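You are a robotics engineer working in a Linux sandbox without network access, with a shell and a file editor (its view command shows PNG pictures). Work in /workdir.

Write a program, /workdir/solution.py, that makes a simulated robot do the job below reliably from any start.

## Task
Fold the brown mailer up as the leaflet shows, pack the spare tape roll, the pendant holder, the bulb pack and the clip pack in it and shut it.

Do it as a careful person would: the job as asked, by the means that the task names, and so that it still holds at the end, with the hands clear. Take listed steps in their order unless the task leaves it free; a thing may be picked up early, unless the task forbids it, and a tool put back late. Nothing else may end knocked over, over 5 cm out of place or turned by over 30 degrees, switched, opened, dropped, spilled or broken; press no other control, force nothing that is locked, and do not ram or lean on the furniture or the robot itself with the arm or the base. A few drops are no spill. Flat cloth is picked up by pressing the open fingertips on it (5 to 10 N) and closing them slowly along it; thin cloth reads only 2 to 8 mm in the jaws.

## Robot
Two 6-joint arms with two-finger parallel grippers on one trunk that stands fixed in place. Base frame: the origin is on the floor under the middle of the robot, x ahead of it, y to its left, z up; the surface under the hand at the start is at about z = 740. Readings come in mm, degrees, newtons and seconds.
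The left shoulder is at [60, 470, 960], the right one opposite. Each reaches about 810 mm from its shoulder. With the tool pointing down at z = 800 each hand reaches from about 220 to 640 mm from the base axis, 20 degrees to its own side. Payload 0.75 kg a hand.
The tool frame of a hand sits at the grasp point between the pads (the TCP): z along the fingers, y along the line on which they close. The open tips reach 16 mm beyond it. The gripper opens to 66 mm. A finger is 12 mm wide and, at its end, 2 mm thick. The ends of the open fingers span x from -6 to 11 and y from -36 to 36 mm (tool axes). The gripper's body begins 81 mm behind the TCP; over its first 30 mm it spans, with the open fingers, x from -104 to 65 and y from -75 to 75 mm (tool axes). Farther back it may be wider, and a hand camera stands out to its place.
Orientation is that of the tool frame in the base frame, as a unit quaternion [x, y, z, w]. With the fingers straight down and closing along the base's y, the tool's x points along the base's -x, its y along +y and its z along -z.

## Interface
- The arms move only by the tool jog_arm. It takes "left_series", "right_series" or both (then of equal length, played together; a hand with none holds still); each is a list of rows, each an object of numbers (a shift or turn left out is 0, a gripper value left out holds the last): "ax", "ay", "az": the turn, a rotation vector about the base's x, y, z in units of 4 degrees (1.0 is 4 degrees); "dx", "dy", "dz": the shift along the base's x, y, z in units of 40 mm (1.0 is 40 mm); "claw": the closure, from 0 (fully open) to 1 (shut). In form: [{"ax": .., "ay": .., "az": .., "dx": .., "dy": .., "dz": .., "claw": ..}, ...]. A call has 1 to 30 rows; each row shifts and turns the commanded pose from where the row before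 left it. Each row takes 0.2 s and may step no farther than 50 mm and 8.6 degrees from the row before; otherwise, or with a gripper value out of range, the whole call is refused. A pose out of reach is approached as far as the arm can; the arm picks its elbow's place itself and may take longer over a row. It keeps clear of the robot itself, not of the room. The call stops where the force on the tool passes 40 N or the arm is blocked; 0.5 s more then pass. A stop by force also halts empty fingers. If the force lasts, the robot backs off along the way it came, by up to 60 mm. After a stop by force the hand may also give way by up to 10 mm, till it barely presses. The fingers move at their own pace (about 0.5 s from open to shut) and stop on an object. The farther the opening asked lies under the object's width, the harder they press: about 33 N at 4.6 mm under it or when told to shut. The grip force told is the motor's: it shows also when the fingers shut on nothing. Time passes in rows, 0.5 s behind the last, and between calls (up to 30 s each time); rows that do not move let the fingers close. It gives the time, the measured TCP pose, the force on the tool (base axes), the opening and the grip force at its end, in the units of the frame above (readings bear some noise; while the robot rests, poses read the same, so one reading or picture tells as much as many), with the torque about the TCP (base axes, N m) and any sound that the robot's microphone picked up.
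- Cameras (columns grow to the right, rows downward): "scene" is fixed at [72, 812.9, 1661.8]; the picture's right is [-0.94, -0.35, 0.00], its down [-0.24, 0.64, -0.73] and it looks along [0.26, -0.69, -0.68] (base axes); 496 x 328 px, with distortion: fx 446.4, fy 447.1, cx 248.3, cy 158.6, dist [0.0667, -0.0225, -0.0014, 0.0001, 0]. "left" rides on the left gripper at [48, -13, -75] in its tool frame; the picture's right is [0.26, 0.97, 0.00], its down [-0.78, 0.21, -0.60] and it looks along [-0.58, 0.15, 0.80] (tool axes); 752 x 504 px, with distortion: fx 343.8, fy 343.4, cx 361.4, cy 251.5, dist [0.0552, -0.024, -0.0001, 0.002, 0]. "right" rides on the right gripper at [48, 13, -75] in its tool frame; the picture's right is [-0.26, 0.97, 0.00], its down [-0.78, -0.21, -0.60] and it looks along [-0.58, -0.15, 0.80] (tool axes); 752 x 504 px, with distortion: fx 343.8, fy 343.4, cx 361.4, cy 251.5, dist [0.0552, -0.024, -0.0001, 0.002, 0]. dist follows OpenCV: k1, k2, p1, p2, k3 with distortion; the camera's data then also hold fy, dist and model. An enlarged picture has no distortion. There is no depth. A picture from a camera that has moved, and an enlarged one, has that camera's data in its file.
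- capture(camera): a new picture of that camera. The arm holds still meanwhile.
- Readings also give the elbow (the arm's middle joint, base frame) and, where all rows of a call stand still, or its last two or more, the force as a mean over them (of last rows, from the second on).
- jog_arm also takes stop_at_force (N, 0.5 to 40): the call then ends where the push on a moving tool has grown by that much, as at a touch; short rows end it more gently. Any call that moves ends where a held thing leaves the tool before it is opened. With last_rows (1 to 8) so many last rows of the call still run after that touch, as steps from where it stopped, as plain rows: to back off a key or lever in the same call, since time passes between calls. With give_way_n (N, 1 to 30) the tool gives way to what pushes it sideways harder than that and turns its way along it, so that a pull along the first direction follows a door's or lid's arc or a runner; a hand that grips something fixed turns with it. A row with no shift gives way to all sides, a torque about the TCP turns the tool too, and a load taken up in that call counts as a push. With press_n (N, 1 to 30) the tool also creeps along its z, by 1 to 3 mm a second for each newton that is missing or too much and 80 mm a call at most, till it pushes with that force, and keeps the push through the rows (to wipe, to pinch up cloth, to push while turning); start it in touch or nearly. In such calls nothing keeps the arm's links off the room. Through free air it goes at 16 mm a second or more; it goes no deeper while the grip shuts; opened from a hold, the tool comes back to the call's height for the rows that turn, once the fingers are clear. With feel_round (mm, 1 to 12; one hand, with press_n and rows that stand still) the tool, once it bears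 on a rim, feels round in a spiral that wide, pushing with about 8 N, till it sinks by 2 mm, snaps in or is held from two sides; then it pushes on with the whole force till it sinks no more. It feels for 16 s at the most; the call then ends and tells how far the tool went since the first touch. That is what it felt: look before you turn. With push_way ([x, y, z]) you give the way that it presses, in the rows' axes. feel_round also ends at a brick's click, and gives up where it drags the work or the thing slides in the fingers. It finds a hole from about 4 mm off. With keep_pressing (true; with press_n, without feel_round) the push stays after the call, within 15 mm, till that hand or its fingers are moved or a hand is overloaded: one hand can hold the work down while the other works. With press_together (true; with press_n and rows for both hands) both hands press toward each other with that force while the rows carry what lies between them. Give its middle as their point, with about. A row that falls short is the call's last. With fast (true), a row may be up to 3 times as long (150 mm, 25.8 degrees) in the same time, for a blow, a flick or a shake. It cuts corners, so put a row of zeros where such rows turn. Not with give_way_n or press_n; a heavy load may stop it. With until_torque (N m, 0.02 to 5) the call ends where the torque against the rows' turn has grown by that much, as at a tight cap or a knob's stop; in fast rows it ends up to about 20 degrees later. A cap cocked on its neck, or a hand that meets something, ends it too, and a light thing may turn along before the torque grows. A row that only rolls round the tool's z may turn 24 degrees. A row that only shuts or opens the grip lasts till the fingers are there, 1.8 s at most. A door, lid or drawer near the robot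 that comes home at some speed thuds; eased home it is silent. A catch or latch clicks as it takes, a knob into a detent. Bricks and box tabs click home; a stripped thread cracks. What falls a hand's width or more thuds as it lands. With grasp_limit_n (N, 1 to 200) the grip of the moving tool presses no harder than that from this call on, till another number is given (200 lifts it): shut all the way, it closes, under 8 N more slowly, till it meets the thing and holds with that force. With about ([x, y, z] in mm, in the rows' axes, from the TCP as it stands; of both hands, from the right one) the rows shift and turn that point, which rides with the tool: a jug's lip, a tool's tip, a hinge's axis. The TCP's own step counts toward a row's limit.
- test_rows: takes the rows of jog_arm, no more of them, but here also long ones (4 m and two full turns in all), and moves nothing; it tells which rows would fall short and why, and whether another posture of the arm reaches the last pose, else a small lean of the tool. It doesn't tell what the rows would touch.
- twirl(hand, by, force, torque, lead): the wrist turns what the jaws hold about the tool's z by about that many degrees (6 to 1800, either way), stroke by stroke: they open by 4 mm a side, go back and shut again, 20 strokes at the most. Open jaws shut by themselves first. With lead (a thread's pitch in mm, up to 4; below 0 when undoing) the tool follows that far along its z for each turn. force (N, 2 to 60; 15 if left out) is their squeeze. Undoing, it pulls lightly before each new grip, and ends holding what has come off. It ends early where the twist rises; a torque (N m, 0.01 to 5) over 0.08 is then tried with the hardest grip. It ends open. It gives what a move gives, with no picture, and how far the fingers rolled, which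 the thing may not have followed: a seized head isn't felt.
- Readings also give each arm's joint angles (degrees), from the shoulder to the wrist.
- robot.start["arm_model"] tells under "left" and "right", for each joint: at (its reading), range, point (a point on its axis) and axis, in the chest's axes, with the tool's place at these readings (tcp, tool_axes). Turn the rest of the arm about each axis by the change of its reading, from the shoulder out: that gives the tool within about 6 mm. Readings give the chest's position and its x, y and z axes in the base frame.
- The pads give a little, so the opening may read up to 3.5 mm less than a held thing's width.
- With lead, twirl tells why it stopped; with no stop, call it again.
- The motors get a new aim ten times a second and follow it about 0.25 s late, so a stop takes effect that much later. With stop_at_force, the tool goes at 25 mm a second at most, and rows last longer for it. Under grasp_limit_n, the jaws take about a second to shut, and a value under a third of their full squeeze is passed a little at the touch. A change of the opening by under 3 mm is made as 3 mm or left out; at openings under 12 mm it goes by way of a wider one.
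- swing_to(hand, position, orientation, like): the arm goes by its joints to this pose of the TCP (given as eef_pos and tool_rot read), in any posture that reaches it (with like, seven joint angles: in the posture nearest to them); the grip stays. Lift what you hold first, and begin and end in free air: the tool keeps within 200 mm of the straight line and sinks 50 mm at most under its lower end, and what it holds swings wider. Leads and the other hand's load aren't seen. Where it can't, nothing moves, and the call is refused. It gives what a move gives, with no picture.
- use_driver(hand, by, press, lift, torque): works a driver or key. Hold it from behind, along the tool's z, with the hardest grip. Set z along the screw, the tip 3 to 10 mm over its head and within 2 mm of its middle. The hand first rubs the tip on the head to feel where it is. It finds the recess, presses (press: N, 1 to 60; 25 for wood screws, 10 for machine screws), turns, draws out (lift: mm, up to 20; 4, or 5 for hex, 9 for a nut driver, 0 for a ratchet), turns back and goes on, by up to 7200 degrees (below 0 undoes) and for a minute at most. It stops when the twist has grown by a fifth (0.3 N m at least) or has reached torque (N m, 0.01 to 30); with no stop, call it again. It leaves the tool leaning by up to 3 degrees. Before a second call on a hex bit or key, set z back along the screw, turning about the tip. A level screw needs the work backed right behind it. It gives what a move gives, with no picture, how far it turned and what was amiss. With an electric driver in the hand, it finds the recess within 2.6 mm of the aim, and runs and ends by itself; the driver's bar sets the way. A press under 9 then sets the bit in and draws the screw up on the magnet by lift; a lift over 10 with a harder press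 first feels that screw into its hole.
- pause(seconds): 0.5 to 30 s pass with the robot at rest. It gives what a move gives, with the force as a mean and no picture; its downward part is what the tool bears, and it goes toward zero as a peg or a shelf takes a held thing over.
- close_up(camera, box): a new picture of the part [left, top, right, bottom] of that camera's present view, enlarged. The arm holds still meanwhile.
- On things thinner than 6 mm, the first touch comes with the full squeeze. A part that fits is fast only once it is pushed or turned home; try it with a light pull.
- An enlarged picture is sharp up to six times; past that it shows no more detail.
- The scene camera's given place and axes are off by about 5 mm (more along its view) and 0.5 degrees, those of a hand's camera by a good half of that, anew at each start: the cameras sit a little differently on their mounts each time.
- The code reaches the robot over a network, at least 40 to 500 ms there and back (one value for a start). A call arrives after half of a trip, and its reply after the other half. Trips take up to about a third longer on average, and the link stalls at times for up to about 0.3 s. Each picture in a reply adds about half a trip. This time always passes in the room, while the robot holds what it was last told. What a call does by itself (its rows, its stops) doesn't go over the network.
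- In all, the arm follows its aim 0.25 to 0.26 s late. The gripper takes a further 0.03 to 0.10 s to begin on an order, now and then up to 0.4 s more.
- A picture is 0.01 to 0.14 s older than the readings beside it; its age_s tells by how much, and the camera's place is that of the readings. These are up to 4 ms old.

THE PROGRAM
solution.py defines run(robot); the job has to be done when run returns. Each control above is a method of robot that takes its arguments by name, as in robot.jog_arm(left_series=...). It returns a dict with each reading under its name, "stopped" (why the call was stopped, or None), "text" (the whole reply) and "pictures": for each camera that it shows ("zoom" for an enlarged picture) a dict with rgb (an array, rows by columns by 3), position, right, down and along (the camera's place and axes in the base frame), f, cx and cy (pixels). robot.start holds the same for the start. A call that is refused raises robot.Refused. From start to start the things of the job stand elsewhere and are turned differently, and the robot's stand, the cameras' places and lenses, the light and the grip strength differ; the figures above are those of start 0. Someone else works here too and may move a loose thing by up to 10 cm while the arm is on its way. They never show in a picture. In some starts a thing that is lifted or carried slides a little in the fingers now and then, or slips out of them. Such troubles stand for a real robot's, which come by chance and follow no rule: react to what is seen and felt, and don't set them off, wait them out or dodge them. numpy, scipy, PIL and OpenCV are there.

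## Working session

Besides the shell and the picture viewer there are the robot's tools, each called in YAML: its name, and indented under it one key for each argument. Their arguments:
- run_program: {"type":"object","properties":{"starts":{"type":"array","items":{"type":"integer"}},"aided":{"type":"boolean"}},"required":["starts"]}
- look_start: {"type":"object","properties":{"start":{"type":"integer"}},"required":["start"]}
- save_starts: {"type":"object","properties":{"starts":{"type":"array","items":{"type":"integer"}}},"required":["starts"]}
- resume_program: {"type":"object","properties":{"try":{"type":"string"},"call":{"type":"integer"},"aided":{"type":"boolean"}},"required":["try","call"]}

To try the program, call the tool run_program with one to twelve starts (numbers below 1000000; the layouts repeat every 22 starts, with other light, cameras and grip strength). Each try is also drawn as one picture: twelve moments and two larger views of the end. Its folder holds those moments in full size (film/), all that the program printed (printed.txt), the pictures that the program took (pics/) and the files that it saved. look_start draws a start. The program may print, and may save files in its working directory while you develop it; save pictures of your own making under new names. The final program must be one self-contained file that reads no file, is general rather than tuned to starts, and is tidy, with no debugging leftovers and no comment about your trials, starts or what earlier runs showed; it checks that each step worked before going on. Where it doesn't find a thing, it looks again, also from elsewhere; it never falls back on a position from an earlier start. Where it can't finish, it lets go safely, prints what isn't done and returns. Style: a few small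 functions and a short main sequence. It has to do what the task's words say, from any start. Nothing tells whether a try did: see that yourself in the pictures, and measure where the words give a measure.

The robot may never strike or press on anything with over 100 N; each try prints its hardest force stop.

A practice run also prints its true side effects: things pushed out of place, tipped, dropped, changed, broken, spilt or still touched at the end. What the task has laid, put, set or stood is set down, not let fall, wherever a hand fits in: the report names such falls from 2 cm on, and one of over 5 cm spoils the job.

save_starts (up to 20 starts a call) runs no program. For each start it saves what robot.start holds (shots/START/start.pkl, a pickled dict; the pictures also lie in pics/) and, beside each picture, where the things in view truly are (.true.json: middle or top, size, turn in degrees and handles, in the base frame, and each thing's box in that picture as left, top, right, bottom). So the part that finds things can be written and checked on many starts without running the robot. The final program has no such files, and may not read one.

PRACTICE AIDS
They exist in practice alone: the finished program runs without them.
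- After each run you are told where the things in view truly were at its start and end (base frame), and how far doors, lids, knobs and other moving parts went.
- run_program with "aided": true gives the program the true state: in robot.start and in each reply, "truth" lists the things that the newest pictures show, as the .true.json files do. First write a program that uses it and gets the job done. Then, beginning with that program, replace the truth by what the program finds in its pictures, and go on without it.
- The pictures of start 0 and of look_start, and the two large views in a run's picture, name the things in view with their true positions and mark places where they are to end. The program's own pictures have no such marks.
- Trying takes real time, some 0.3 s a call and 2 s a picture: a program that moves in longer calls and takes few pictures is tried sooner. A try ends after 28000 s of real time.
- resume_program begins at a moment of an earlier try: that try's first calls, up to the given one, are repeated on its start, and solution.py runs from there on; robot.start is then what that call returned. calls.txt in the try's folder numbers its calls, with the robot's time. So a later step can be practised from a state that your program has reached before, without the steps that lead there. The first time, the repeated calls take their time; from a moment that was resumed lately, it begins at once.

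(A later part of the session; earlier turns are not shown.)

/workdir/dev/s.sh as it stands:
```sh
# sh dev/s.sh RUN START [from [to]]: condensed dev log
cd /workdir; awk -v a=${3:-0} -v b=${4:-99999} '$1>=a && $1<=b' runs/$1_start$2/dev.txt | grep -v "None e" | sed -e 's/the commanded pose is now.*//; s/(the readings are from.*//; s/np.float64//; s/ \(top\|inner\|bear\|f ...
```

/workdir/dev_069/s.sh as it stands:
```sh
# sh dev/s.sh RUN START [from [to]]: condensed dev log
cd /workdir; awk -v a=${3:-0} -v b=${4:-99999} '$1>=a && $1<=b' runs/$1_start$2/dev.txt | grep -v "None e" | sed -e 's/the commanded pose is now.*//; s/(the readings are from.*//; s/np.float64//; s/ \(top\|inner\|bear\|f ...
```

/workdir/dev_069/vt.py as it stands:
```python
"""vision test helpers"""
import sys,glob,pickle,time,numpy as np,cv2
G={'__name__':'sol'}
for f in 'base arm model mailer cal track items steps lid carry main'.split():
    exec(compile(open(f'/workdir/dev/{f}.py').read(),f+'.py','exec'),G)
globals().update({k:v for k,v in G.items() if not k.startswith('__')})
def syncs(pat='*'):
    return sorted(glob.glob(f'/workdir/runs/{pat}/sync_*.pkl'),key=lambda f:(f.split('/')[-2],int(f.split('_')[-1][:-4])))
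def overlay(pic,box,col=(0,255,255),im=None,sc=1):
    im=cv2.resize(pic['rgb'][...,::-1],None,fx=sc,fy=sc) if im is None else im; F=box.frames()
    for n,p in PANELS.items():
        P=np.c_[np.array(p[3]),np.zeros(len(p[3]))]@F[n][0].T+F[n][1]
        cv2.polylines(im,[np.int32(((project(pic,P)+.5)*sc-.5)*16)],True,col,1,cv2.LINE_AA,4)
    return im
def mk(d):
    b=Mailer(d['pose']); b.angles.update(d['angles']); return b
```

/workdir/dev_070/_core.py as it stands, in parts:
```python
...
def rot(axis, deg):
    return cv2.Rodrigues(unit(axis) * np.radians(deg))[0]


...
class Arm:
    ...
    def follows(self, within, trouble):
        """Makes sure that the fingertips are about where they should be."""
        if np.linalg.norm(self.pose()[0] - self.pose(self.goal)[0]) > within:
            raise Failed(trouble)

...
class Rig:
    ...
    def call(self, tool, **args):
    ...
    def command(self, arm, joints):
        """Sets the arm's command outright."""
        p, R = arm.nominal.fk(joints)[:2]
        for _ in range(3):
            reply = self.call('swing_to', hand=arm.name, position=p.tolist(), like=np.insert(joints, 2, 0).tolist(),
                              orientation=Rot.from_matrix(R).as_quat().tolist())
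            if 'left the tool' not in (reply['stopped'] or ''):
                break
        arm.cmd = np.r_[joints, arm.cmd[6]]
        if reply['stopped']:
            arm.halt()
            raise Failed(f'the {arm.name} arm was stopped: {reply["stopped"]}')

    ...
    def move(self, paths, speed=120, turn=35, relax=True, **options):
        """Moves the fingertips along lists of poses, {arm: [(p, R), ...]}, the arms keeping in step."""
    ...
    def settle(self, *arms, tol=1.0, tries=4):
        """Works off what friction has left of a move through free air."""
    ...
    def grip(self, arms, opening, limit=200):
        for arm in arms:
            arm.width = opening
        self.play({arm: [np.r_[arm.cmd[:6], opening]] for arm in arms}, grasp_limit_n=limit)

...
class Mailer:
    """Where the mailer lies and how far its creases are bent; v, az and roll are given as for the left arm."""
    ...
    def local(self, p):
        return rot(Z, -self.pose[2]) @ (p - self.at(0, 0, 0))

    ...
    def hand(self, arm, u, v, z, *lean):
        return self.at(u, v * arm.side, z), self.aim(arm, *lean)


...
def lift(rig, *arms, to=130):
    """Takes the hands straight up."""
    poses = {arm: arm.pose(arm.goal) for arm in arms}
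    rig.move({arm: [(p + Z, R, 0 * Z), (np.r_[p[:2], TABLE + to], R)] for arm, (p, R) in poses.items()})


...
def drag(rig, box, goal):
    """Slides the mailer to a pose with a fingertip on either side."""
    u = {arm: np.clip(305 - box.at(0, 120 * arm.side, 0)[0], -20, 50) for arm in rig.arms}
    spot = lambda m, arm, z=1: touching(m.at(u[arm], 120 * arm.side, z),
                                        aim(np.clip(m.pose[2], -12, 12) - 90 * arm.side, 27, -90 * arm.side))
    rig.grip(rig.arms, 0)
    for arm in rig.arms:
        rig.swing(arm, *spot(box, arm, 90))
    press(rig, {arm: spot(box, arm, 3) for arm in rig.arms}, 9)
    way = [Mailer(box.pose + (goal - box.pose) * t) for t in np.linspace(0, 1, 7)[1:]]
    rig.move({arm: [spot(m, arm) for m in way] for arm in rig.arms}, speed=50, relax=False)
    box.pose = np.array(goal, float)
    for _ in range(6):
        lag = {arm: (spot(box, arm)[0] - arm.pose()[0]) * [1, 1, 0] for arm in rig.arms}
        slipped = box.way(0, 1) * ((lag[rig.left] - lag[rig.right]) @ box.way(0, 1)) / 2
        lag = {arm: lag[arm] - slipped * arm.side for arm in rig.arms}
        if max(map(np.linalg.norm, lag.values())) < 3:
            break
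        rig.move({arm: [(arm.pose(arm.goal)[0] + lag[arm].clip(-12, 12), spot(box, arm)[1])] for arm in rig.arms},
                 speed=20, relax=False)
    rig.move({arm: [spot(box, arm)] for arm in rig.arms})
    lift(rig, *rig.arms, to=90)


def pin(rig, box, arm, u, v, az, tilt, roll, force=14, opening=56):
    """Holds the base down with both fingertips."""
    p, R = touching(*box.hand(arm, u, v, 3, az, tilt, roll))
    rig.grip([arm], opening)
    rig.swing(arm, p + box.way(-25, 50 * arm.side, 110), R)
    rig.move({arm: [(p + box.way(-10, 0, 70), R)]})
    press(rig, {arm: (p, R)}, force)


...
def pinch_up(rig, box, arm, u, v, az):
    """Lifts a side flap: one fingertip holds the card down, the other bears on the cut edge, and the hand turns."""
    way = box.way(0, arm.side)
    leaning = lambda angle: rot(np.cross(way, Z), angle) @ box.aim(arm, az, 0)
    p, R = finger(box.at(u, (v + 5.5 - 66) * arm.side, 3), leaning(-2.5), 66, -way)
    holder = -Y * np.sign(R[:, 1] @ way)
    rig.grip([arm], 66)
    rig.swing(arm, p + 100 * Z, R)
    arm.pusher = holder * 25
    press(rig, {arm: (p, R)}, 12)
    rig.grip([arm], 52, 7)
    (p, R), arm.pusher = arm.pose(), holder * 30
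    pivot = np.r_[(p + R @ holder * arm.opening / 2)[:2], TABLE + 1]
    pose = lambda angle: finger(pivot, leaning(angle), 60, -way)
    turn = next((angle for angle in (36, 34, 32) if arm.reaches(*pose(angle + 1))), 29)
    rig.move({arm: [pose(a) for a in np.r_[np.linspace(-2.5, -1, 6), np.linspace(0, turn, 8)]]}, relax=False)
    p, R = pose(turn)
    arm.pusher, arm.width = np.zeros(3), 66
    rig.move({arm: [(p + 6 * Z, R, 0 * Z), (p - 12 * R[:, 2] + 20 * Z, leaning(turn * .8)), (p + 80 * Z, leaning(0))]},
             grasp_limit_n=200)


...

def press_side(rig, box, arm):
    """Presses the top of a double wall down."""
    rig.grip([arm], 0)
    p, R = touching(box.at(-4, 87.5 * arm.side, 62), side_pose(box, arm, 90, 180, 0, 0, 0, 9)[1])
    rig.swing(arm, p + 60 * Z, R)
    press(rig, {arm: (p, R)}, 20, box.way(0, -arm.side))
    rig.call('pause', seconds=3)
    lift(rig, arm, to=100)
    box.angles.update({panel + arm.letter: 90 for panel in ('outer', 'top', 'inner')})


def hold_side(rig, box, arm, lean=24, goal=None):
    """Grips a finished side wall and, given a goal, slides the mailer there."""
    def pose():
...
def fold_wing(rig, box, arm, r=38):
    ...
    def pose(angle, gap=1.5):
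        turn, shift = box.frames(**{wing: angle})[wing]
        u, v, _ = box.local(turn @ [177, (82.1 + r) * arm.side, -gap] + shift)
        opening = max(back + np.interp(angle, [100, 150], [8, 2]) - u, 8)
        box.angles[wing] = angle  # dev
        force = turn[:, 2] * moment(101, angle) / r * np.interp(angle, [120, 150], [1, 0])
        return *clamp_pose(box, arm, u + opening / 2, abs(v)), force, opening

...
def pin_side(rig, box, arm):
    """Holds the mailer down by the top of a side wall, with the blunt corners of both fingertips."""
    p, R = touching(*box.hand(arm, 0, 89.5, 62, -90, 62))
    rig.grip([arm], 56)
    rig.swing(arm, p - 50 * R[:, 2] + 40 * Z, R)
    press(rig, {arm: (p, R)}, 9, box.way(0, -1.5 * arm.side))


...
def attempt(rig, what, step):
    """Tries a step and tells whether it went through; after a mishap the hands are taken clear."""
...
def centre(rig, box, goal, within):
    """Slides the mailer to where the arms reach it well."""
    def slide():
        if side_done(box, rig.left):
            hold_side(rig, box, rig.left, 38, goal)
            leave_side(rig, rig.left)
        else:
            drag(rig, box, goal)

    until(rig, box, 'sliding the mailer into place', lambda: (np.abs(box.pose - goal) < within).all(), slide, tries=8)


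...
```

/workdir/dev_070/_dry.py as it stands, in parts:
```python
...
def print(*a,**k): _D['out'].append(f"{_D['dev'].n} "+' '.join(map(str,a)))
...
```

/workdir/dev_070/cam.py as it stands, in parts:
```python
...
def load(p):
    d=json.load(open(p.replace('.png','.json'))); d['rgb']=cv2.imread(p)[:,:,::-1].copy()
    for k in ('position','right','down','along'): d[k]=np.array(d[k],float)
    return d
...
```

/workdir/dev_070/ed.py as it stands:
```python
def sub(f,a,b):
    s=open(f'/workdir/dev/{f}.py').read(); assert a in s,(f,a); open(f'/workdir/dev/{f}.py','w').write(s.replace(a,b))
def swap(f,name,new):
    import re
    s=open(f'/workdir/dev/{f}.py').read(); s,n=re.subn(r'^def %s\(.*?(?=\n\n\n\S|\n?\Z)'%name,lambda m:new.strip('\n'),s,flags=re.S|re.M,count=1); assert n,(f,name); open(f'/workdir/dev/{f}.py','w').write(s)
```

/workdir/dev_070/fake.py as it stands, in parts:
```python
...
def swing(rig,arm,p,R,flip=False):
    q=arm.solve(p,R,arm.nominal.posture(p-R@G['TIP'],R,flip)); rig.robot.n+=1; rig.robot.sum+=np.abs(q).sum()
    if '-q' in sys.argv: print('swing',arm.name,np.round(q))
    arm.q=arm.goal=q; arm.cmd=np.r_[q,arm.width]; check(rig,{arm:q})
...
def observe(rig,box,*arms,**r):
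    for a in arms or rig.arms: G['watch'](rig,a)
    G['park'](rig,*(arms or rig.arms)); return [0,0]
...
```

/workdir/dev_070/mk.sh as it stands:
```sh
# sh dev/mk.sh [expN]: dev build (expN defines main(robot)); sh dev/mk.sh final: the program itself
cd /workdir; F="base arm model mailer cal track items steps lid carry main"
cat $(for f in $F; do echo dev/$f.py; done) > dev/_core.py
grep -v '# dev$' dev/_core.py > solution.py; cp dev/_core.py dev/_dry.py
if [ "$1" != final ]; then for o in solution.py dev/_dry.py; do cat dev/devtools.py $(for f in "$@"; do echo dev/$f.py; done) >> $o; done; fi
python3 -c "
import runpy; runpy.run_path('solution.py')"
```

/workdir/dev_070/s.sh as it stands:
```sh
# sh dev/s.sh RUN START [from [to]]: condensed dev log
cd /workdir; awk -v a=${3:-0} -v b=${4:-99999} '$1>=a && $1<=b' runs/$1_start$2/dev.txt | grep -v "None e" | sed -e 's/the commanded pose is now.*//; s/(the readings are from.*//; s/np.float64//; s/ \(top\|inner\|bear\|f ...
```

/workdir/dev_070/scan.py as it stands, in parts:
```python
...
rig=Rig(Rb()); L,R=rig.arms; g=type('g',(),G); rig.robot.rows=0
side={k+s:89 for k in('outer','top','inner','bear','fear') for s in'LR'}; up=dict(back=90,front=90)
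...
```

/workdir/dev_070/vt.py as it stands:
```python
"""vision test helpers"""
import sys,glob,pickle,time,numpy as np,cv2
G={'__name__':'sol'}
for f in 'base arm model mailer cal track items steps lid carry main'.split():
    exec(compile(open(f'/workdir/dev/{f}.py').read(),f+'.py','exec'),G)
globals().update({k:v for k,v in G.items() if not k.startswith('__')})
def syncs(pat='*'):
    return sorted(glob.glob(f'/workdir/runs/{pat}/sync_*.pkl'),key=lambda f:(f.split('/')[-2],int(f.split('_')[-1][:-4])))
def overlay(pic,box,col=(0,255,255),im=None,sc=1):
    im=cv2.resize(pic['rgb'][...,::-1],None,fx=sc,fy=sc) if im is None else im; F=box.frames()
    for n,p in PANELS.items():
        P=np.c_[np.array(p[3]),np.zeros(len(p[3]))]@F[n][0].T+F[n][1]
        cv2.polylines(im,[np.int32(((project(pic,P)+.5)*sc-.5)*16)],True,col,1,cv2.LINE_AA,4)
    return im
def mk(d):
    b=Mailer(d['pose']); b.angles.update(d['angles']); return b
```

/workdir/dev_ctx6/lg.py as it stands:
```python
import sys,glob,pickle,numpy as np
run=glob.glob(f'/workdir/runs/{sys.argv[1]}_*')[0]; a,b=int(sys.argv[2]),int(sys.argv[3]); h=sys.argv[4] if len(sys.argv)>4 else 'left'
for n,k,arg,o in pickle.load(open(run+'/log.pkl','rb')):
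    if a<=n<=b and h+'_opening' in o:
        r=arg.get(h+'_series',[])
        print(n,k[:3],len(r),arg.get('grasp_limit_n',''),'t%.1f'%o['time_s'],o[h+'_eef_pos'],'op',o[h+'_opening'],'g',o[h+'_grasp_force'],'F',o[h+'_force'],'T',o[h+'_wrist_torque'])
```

```bash
cd /workdir; sh dev/s.sh 070 112 | grep -v " item " | grep -E "cal|find_m|fold_tray|centre|pack|crease|shut" | cut -c1-170; cat dev/ang.py | head -20; for s in 115 110 101; do echo $s; python3 - $s <<'E'
import pickle,sys
last=None
for n,k,a,o in pickle.load(open(f'/workdir/runs/070_start{sys.argv[1]}/log.pkl','rb')):
    T={t['name'][13:]:t.get('now') for t in o.get('truth',[])}
    sd='left' if sys.argv[1]=='101' else 'right'
    v=T.get(sd+' wall top'); w=T.get(sd+' inner wall')
    if v and v>70 and (last is None or abs(v-last)>1.2): print(' ',n,o['where'][-3:-1],round(v,1),w and round(w,1),o.get('heard') or ''); last=v
E
done
```

```text
20 cal left True (8, (0.7115071420933778)) [ 0.8 -0. -0.1 -1. -2.3 -0.9 -2. 8.2 0.6 -0.1 1.2 0.1 0.2]
37 cal right True (8, (0.6877379621526104)) [ 0. 0.1 0. -1.6 1.7 -0.1 3.5 10.1 0.3 0.1 -0.2 -0.2 -0.2]
45 find_mailer 2 502 [388 -17 -31] e [ 2.6 -3.4 -0.5]
115 fold_tray 2 503 [388 -17 -31] e [ 2.1 -3. -0.5]
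136 centre 2 435 [371 17 -14] e [ 2.7 -2.6 -0.3]
157 centre 2 439 [363 19 -11] e [ 1.8 -2.7 -0.4]
176 centre 2 435 [356 23 -6] e [ 1.9 -2.9 -0.2]
197 centre 2 433 [352 24 -5] e [ 1.9 -3.1 -0.5]
217 centre 2 434 [352 26 -4] e [ 2.2 -2.7 -0.3]
236 centre 2 423 [349 26 -3] e [ 2. -2. -0.4]
255 centre 2 426 [347 24 -2] e [ 1.8 -2.9 -0.4]
309 centre 2 417 [348 24 -2] e [ 1.8 -2.7 -0.2] innerL=4(10) innerR=6(12)
416 centre 2 560 [381 3 0] e [ 1.9 -2.5 -0.5] innerL=4(10) outerR=5(-0) innerR=-2(10)
809 pack 2 876 [386 5 2] e [ 1.9 -3.1 -0.4]
837 pack 2 872 [386 6 2] e [ 2. -3. -0.5]
865 pack 2 884 [387 5 2] e [ 2.6 -3.5 -0.5]
894 pack 2 849 [387 5 2] e [ 2.6 -3.3 -0.7]
917 centre 2 862 [379 -2 2] e [ 2.4 -2.7 -0.5]
948 crease 2 941 [380 -3 3] e [ 2. -2.8 -0.5] lid=2 tuck=58(60)
974 crease 2 881 [376 -6 1] e [ 2.2 -3.1 -0.5] lid=8 wingR=16
1000 crease 2 939 [375 -6 1] e [ 2.5 -3.1 -0.5] lid=5 wingR=99
1027 crease 2 929 [370 -4 2] e [ 2.1 -3.4 -0.5] lid=9 wingL=9
1051 centre 2 960 [379 -3 2] e [ 2.4 -3.4 -0.4]
1075 crease 2 1013 [379 -3 2] e [ 2.3 -3.2 -0.7] lid=6 wingL=99
1105 shut 2 840 [379 -3 2] e [ 2.2 -3.1 -0.6] lid=93 tuck=84(88)
1105 The mailer is folded, packed and shut.
"""ang.py RUN START a b names...: calls at which these true angles changed"""
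import sys,pickle,numpy as np
exec(open('/workdir/dev/devtools.py').read().split("_D={")[0])
run=f'/workdir/runs/{sys.argv[1]}_start{sys.argv[2]}'; a,b=int(sys.argv[3]),int(sys.argv[4]); names=sys.argv[5:]; last={}
for n,k,arg,o in pickle.load(open(run+'/log.pkl','rb')):
    ang={_N[t['name'][13:]]:t['now'] for t in o.get('truth',[]) if 'now' in t}
    if a<=n<=b and any(x in ang and abs(ang[x]-last.get(x,-99))>1.5 for x in names):
        last.update({x:ang[x] for x in names if x in ang}); w=[x for x in o['where'] if x.split(':')[0] not in('move','swing','command','grip','settle','carry')]
        print(n,w[-1] if w else '',*[f'{x}={ang[x]:.0f}' for x in names if x in ang],end=' | ')
print()
115
  634 ['fold:1606', 'roll_side:1141'] 99.0 28.8 
  638 ['fold:1607', 'latch_side:1152'] 93.4 68.6 
  640 ['attempt:1442', 'fold:1607'] 92.2 70.3 
  641 ['fold:1607', 'latch_side:1155'] 90.8 72.3 
  644 ['fold:1607', 'latch_side:1152'] 87.2 77.4 
  645 ['fold:1607', 'latch_side:1153'] 83.0 83.6 
  646 ['attempt:1442', 'fold:1607'] 72.2 100.9 
  647 ['fold:1607', 'latch_side:1155'] 80.6 99.8 click, click
  671 ['press_side:1172', 'press:892'] 83.6 95.6 
110
  625 ['fold:1606', 'roll_side:1141'] 98.2 31.9 
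  627 ['fold:1607', 'latch_side:1152'] 87.9 76.4 
  629 ['attempt:1442', 'fold:1607'] 83.1 83.5 
  630 ['fold:1607', 'latch_side:1155'] 80.7 87.2 
  631 ['fold:1607', 'latch_side:1156'] 73.6 98.4 
  632 ['fold:1607', 'latch_side:1157'] 70.2 105.2 
  634 ['fold:1607', 'latch_side:1153'] 72.8 107.3 
  636 ['fold:1607', 'latch_side:1155'] 80.7 99.7 click, click
  659 ['press_side:1172', 'press:892'] 85.2 95.2 
  660 ['fold_tray:1631', 'fold_side:1615'] 87.5 93.0 
  873 ['step:1661', 'leave_side:1198'] 86.0 93.3 
101
  563 ['fold:1606', 'roll_side:1141'] 92.4 36.8 
  564 ['fold:1606', 'roll_side:1144'] 97.8 60.6 
  567 ['fold:1607', 'latch_side:1152'] 88.4 75.6 
  568 ['fold:1607', 'latch_side:1153'] 86.8 78.0 
  570 ['fold:1607', 'latch_side:1155'] 81.6 85.0 
  571 ['fold:1607', 'latch_side:1156'] 79.5 88.9 
  572 ['fold:1607', 'latch_side:1157'] 70.7 104.0 
  576 ['fold:1607', 'latch_side:1155'] 79.9 100.5 click, click
  598 ['press_side:1172', 'press:892'] 94.2 86.2 
  623 ['slide:1506', 'leave_side:1198'] 92.1 87.2 
  676 ['fold:1611', 'leave_side:1198'] 90.2 89.1 
  718 ['slide:1506', 'leave_side:1198'] 88.7 90.6 
  856 ['step:1661', 'leave_side:1198'] 87.5 91.8 
```

```bash
cd /workdir; cat dev/lg.py; python3 dev/lg.py 070 112 123 130 l | cut -c1-120; python3 dev/lg.py 070 112 123 130 r | cut -c1-120;  python3 dev/lg.py 070 112 145 151 l | cut -c1-120; python3 dev/lg.py 070 112 145 151 r | cut -c1-120; python3 dev/lg.py 070 115 668 673 r topR innerR| cut -c1-140; python3 dev/lg.py 070 110 657 661 r topR innerR| cut -c1-140;  python3 dev/lg.py 070 101 596 600 l topL innerL| cut -c1-140
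```

```text
"""lg.py RUN START a b hand [angles...]: calls with true angles, fingertip lag"""
import sys; sys.path.insert(0,'/workdir/dev')
from vt import *
exec(open('/workdir/dev/devtools.py').read().split("_D={")[0])
run=f'/workdir/runs/{sys.argv[1]}_start{sys.argv[2]}'; a,b=int(sys.argv[3]),int(sys.argv[4]); h={'l':'left','r':'right'}[sys.argv[5][0]]; names=sys.argv[6:]
ck=sorted(glob.glob(run+'/ck_*.pkl'),key=os.path.getmtime)[-1]; A=pickle.load(open(ck,'rb'))[4][h=='right']; ch=Chain.__new__(Chain); ch.__dict__.update(A['true'])
i=lambda v:str(np.round(v).astype(int).tolist()).replace(' ','')
for n,k,arg,o in pickle.load(open(run+'/log.pkl','rb')):
    if a<=n<=b and h+'_opening' in o and (h+'_series' in arg or arg.get('hand')==h or k=='pause'):
        p,R=ch.fk(np.array(o[h+'_joint angles'])[JOINTS])[:2]; p=p+R@TIP; T=o.get('truth',[]); ang={_N[t['name'][13:]]:t['now'] for t in T if 'now' in t}; m=[t for t in T if t['name']=='brown mailer']
        w=[x for x in o['where'] if x.split(':')[0] not in('move','swing','command','grip','settle','carry')]
        print(n,w[-1] if w else '',k[:3],len(arg.get(h+'_series',[])),i(p-[0,0,740]),'lag',i(p-o['goal'][h][0]),'op',o[h+'_opening'],'F',i(o[h+'_force']),f"M{i(m[0]['centre'][:2])}{m[0]['yaw']+90:.0f}t{m[0]['tilt']}" if m else '',*[f'{x}={ang[x]:.0f}' for x in names if x in ang],(o['stopped'] or '')[11:60])
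123 press:891 jog 3 [431,97,11] lag [-1,0,1] op 0.0 F [-3,2,0] M[385,-14]-30t0 
124 press:892 jog 4 [433,97,2] lag [2,0,0] op 0.0 F [0,-3,12] M[386,-13]-30t0 
125 drag:906 jog 17 [324,153,2] lag [4,3,0] op 0.0 F [7,-2,2] M[369,19]-14t0 
126 drag:914 jog 1 [321,153,2] lag [4,4,0] op 0.0 F [7,-2,4] M[368,20]-14t0 
127 drag:916 jog 3 [319,153,1] lag [-1,3,0] op 0.0 F [0,2,12] M[368,20]-14t0 
128 lift:846 jog 7 [320,149,91] lag [1,-1,1] op 0.0 F [0,2,-1] M[368,20]-14t0 
129 watch:883 jog 1 [320,149,91] lag [0,0,1] op 65.7 F [-1,0,-1] M[368,20]-14t0 
130 watch:884 swi 0 [321,169,253] lag [1,20,163] op 65.7 F [0,0,-4] M[368,20]-14t0 
124 press:892 jog 4 [310,-107,4] lag [1,3,2] op 0.0 F [-3,-2,13] M[386,-13]-30t0 
125 drag:906 jog 17 [323,-92,4] lag [-2,-2,2] op 0.0 F [-8,-8,20] M[369,19]-14t0 
126 drag:914 jog 1 [322,-92,4] lag [-4,-1,2] op 0.0 F [-8,-8,19] M[368,20]-14t0 
127 drag:916 jog 3 [322,-92,4] lag [-2,-1,3] op 0.0 F [-1,-2,12] M[368,20]-14t0 
128 lift:846 jog 7 [323,-90,89] lag [-1,0,-1] op 0.0 F [-1,-1,-1] M[368,20]-14t0 
145 press:892 jog 4 [381,138,2] lag [0,0,0] op 0.0 F [-5,-2,15] M[369,20]-14t0 
146 drag:906 jog 12 [324,154,1] lag [4,4,0] op 0.0 F [7,-2,3] M[364,23]-11t0 
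147 drag:914 jog 2 [319,152,2] lag [4,4,0] op 0.0 F [6,-1,3] M[362,22]-10t0 
148 drag:916 jog 3 [318,152,2] lag [-2,2,0] op 0.0 F [-2,2,14] M[361,22]-10t0 
149 lift:846 jog 7 [321,149,90] lag [1,0,0] op 0.0 F [1,0,-2] M[362,22]-10t0 
150 watch:883 jog 1 [320,148,90] lag [0,-1,0] op 65.7 F [2,-1,0] M[362,22]-10t0 
151 watch:884 swi 0 [321,170,252] lag [1,20,162] op 65.7 F [0,0,-4] M[362,22]-10t0 
145 press:892 jog 4 [323,-93,4] lag [1,2,3] op 0.0 F [-2,-1,12] M[369,20]-14t0 
146 drag:906 jog 12 [323,-91,4] lag [-1,-1,2] op 0.0 F [-7,-4,16] M[364,23]-11t0 
147 drag:914 jog 2 [323,-93,5] lag [-2,-1,3] op 0.0 F [5,7,5] M[362,22]-10t0 
148 drag:916 jog 3 [323,-93,5] lag [-1,-3,3] op 0.0 F [-4,-4,10] M[361,22]-10t0 
149 lift:846 jog 7 [324,-90,90] lag [0,0,0] op 0.0 F [2,0,-1] M[362,22]-10t0 
668 press:891 jog 3 [386,-84,71] lag [-1,-2,-1] op 0.0 F [-2,-3,0] M[388,3]-1t0 topR=81 innerR=98 
669 press:891 jog 3 [387,-82,72] lag [0,0,1] op 0.0 F [-2,-3,0] M[388,3]-1t0 topR=81 innerR=98 
670 press:891 jog 3 [386,-82,72] lag [-1,0,0] op 0.0 F [-3,-3,-1] M[388,3]-1t0 topR=81 innerR=98 
671 press:892 jog 4 [362,-87,35] lag [-25,-5,-28] op 0.0 F [1,2,2] M[379,-12]1t0 topR=84 innerR=96 
672 press_side:1173 pau 0 [359,-89,32] lag [-28,-7,-30] op 0.0 F [0,0,2] M[378,-15]2t0 topR=84 innerR=96 
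673 lift:846 jog 6 [386,-83,98] lag [-1,0,-2] op 0.0 F [0,1,-1] M[378,-15]3t0 topR=84 innerR=96 
657 press:891 jog 3 [379,-88,72] lag [1,1,1] op 0.0 F [0,1,0] M[387,3]-2t0 topR=80 innerR=99 
658 press:891 jog 3 [378,-89,71] lag [0,0,0] op 0.0 F [2,3,0] M[387,3]-2t0 topR=80 innerR=99 
659 press:892 jog 4 [376,-88,64] lag [-2,1,2] op 0.0 F [13,6,29] M[385,3]-2t0 topR=85 innerR=95 
660 press_side:1173 pau 0 [376,-89,64] lag [-2,0,2] op 0.0 F [12,3,28] M[385,3]-2t0 topR=88 innerR=93 
661 lift:846 jog 6 [378,-89,98] lag [0,0,-2] op 0.0 F [1,1,-1] M[382,3]-2t0 topR=87 innerR=92 
596 press:891 jog 3 [387,85,72] lag [0,0,1] op 0.0 F [-2,3,-1] M[393,19]10t0 topL=80 innerL=99 
597 press:891 jog 3 [387,84,71] lag [0,-1,0] op 0.0 F [2,-2,0] M[393,19]10t0 topL=80 innerL=99 
598 press:892 jog 4 [381,84,60] lag [-6,-1,-2] op 0.0 F [10,-2,30] M[389,20]11t0 topL=94 innerL=86 
599 press_side:1173 pau 0 [381,85,60] lag [-5,0,-2] op 0.0 F [9,-1,27] M[389,20]11t0 topL=94 innerL=86 
600 lift:846 jog 6 [387,84,98] lag [1,-1,-2] op 0.0 F [0,1,-2] M[388,20]11t0 topL=93 innerL=86 
```

```bash
cd /workdir; python3 dev/lg.py 070 112 955 966 r wingR lid back | cut -c1-140; python3 dev/lg.py 070 112 981 990 r wingR lid back | cut -c1-140; python3 dev/lg.py 070 112 1007 1016 l wingL lid back | cut -c1-140; grep -h "crease 2" runs/0{69,70}_start*/dev.txt | grep tuck= | sed 's/.*\]//' | tr '\n' ';'
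```

```text
957 fold_wing:1222 jog 1 [328,-432,261] lag [-2,-2,1] op 7.2 F [2,0,0] M[378,-1]3t0 lid=1 back=90 
958 fold_wing:1224 swi 0 [477,-167,142] lag [147,263,-118] op 7.2 F [-5,-2,2] M[378,-1]3t0 wingR=0 lid=1 back=90 
959 fold_wing:1225 jog 15 [431,-81,110] lag [4,4,6] op 46.2 F [1,-8,4] M[366,-2]-4t0 wingR=15 lid=13 
960 fold_wing:1227 jog 4 [436,-54,107] lag [5,-3,3] op 21.7 F [-3,-6,2] M[370,-1]-1t0 wingR=16 lid=12 
961 fold_wing:1228 jog 4 [440,-50,107] lag [2,0,3] op 0.0 F [3,0,0] M[372,-1]0t0 wingR=15 lid=5 
962 fold_wing:1229 pau 0 [440,-50,107] lag [2,1,3] op 0.0 F [2,0,1] M[372,-1]0t0 wingR=15 lid=5 
963 fold_wing:1231 jog 9 [423,-143,169] lag [0,1,-1] op 65.7 F [-1,0,0] M[373,-2]1t0 wingR=15 lid=8 back=91 
983 fold_wing:1222 jog 1 [328,-432,261] lag [-2,-2,1] op 7.2 F [3,1,0] M[373,-4]1t0 lid=7 back=91 
984 fold_wing:1224 swi 0 [456,-172,141] lag [126,258,-119] op 7.2 F [-3,-2,1] M[373,-4]1t0 wingR=15 lid=7 back=91 
985 fold_wing:1225 jog 15 [405,-81,106] lag [-4,7,2] op 48.1 F [-5,-4,1] M[372,-3]1t0 wingR=105 lid=7 
986 fold_wing:1227 jog 4 [417,-56,106] lag [3,-1,2] op 23.9 F [-5,-5,2] M[374,-3]2t0 wingR=151 lid=6 
987 fold_wing:1228 jog 4 [425,-56,106] lag [3,-1,2] op 7.3 F [2,-1,0] M[372,-3]1t0 wingR=172 lid=3 
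988 fold_wing:1229 pau 0 [425,-56,106] lag [3,-1,2] op 7.2 F [2,-1,0] M[372,-3]1t0 wingR=172 lid=3 
989 fold_wing:1231 jog 9 [403,-147,169] lag [0,0,-1] op 66.0 F [1,1,-2] M[373,-3]1t0 wingR=97 lid=5 back=90 
1010 fold_wing:1222 jog 1 [327,432,262] lag [-3,2,2] op 7.7 F [1,-1,-1] M[373,-1]1t0 lid=6 back=90 
1011 fold_wing:1224 swi 0 [455,162,141] lag [125,-268,-119] op 7.7 F [-5,2,1] M[373,-2]1t0 wingL=1 lid=6 back=90 
1012 fold_wing:1225 jog 15 [414,73,111] lag [3,-4,7] op 47.4 F [-1,6,4] M[360,-4]9t0 wingL=9 lid=22 
1013 fold_wing:1227 jog 4 [421,46,107] lag [4,1,3] op 22.7 F [-3,5,3] M[362,-4]7t0 wingL=12 lid=16 
1014 fold_wing:1228 jog 4 [427,45,106] lag [2,0,2] op 0.0 F [1,0,0] M[368,-2]4t0 wingL=10 lid=12 
1015 fold_wing:1229 pau 0 [427,45,106] lag [2,0,2] op 0.0 F [2,-1,0] M[368,-2]4t0 wingL=10 lid=12 
1016 fold_wing:1231 jog 9 [403,135,170] lag [-1,-1,0] op 66.0 F [2,-1,-1] M[368,-1]2t0 wingL=9 lid=10 back=91 
 lid=1 tuck=57 topR=88(93) innerR=94(86); lid=3 tuck=57 bearL=94(90) bearR=95(90); lid=3 tuck=55(58) innerR=91(86) bearR=95(90); lid=2 tuck=57(59); lid=3 tuck=56 topL=95(88) fearL=94(90); lid=2 tuck=56; lid=3 tuck=56(59) bearR=94(90); lid=2 tuck=58 bearR=94(90); lid=2 tuck=57 bearR=97(90) fearR=96(90); lid=1 tuck=58 topL=93(88); lid=1 tuck=58 bearR=95(90); lid=3 tuck=57(60) innerR=92(86) bearR=94(90); lid=3 tuck=56(59) fearL=83(90) innerR=93(86) bearR=94(90); lid=2 tuck=58 innerR=91(86) bearR=95(90); lid=2 tuck=56; lid=2 tuck=57(59) fearL=83(90) innerR=92(86); lid=2 tuck=58(60) bearR=95(90); lid=3 tuck=56(59) innerR=92(86) bearR=94(90); lid=2 tuck=57(59); lid=3 tuck=55(58) topR=91(84) innerR=91(96);
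```

```bash
cd /workdir; cat > /tmp/e.py <<'E'
import sys,re; sys.path.insert(0,'/workdir/dev')
from ed import *
swap('steps','press','''
def press(rig, poses):
    """Sets fingertips down from just above and presses with them: {arm: (p, R, force)}."""
    rig.move({arm: [(p + 7 * Z, R)] for arm, (p, R, _) in poses.items()})
    rig.settle(*poses, tol=0.7)
    rig.move({arm: [(p - Z, R), (p - Z, R), (p - 2 * Z, R, force)] for arm, (p, R, force) in poses.items()},
             speed=40, relax=False)
''')
sub('steps',"press(rig, {arm: (p, R)}, force)","press(rig, {arm: (p, R, -force * Z)})")
sub('steps',"press(rig, {arm: (p, R)}, 12)","press(rig, {arm: (p, R, -12 * Z)})")
sub('lid',"press(rig, {arm: (p, R)}, 9, box.way(0, -1.5 * arm.side))","press(rig, {arm: (p, R, box.way(0, -1.5 * arm.side, -9))})")
sub('steps','''    """Slides the mailer to a pose with a fingertip on either side."""''','''    """Slides the mailer to a pose with a fingertip on either side; the one with the longer way presses harder."""''')
sub('steps',"""    press(rig, {arm: spot(box, arm, 3) for arm in rig.arms}, 9)
    way = [Mailer(box.pose + (goal - box.pose) * t) for t in np.linspace(0, 1, 7)[1:]]
""","""    way = [Mailer(box.pose + (goal - box.pose) * t) for t in np.linspace(0, 1, 7)[1:]]
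    far = {arm: np.linalg.norm(spot(way[-1], arm)[0] - spot(box, arm)[0]) for arm in rig.arms}
    press(rig, {arm: (*spot(box, arm, 3), -Z * (5.5 + 8 * far[arm] / sum(far.values()))) for arm in rig.arms})
""")
sub('main',"slide, tries=8)","slide, tries=12)")
swap('steps','press_side','''
def press_side(rig, box, arm):
    """Presses the top of a double wall down, with the fingertips' edge across it."""
    p, R = box.hand(arm, -4, 89, 62, -90, 0)
    R = rot(box.way(0, 1), -22) @ R
    rig.grip([arm], 0)
    rig.swing(arm, p + 60 * Z, R)
    press(rig, {arm: (p, R, -20 * Z)})
    rig.call('pause', seconds=3)
    arm.follows(14, 'the finger has slipped off')
    lift(rig, arm, to=100)
    box.angles.update({panel + arm.letter: 90 for panel in ('outer', 'top', 'inner')})
''')
sub('main',"""    press_side(rig, box, arm)
    observe(rig, box)
""","""    for _ in range(3):
        pressed = attempt(rig, f'pressing the {arm.name} side home', lambda: press_side(rig, box, arm))
        observe(rig, box)
        if pressed:
            break
""")
sub('lid',"""        u, v, _ = box.local(turn @ [177, (82.1 + r) * arm.side, -gap] + shift)
""","""        u, v, _ = box.local(turn @ [177, (82.1 + r) * arm.side, -gap] + shift)
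        u -= np.interp(angle, [0, 30, 65, 100], [0, 7, 7, 0])   # the lid gives way
""")
E
python3 /tmp/e.py; sh dev/mk.sh; python3 dev/fake.py | grep -E "dry|Mailer|mailer|press|wing:|Not|:.*: "; python3 dev/scan.py side wing drag
```

```text
The mailer is folded, packed and shut.
dry ok, rows 1564 sum 632491.0
  fold_wing:1235 rfinger-lid-2 rfinger-wingR-2 lfinger-lid-2 lfinger-wingL-2
  fold_wing:1236 rfinger-lid-6 rfinger-wingR-6 lfinger-lid-6 lfinger-wingL-6
        (0, 0, 0)        (-8, -12, -4)    (-8, 12, 4)      (8, -12, -4)     (8, 12, 4)       (8, -12, 4)      (8, 12, -4)      (-8, -12, 4)     (-8, 12, -4)    
side    p71 j1:29 w466   p57 j1:30 w470   p57 j1:28 w470   p71 j1:29 w478   p71 j1:27 w479   p71 j1:29 w482   p71 j1:28 w482   p57 j1:30 w474   p57 j1:29 w474  
wing    p99 j1:34 w456   p99 j1:34 w458   p99 j1:32 w472   p99 j1:32 w471   p99 j1:29 w487   p99 j1:31 w477   p99 j1:34 w458   p99 j1:33 w463   p99 j1:36 w445  
drag    p34 j1:20 w520   p23 j1:17 w531   p36 j1:23 w498   p33 j1:15 w542   p37 j1:21 w508   p37 j1:18 w527   p33 j1:19 w524   p36 j1:20 w517   p23 j1:21 w513  
```

```bash
cd /workdir; grep -c FAULT solution.py
```

```text
0
```

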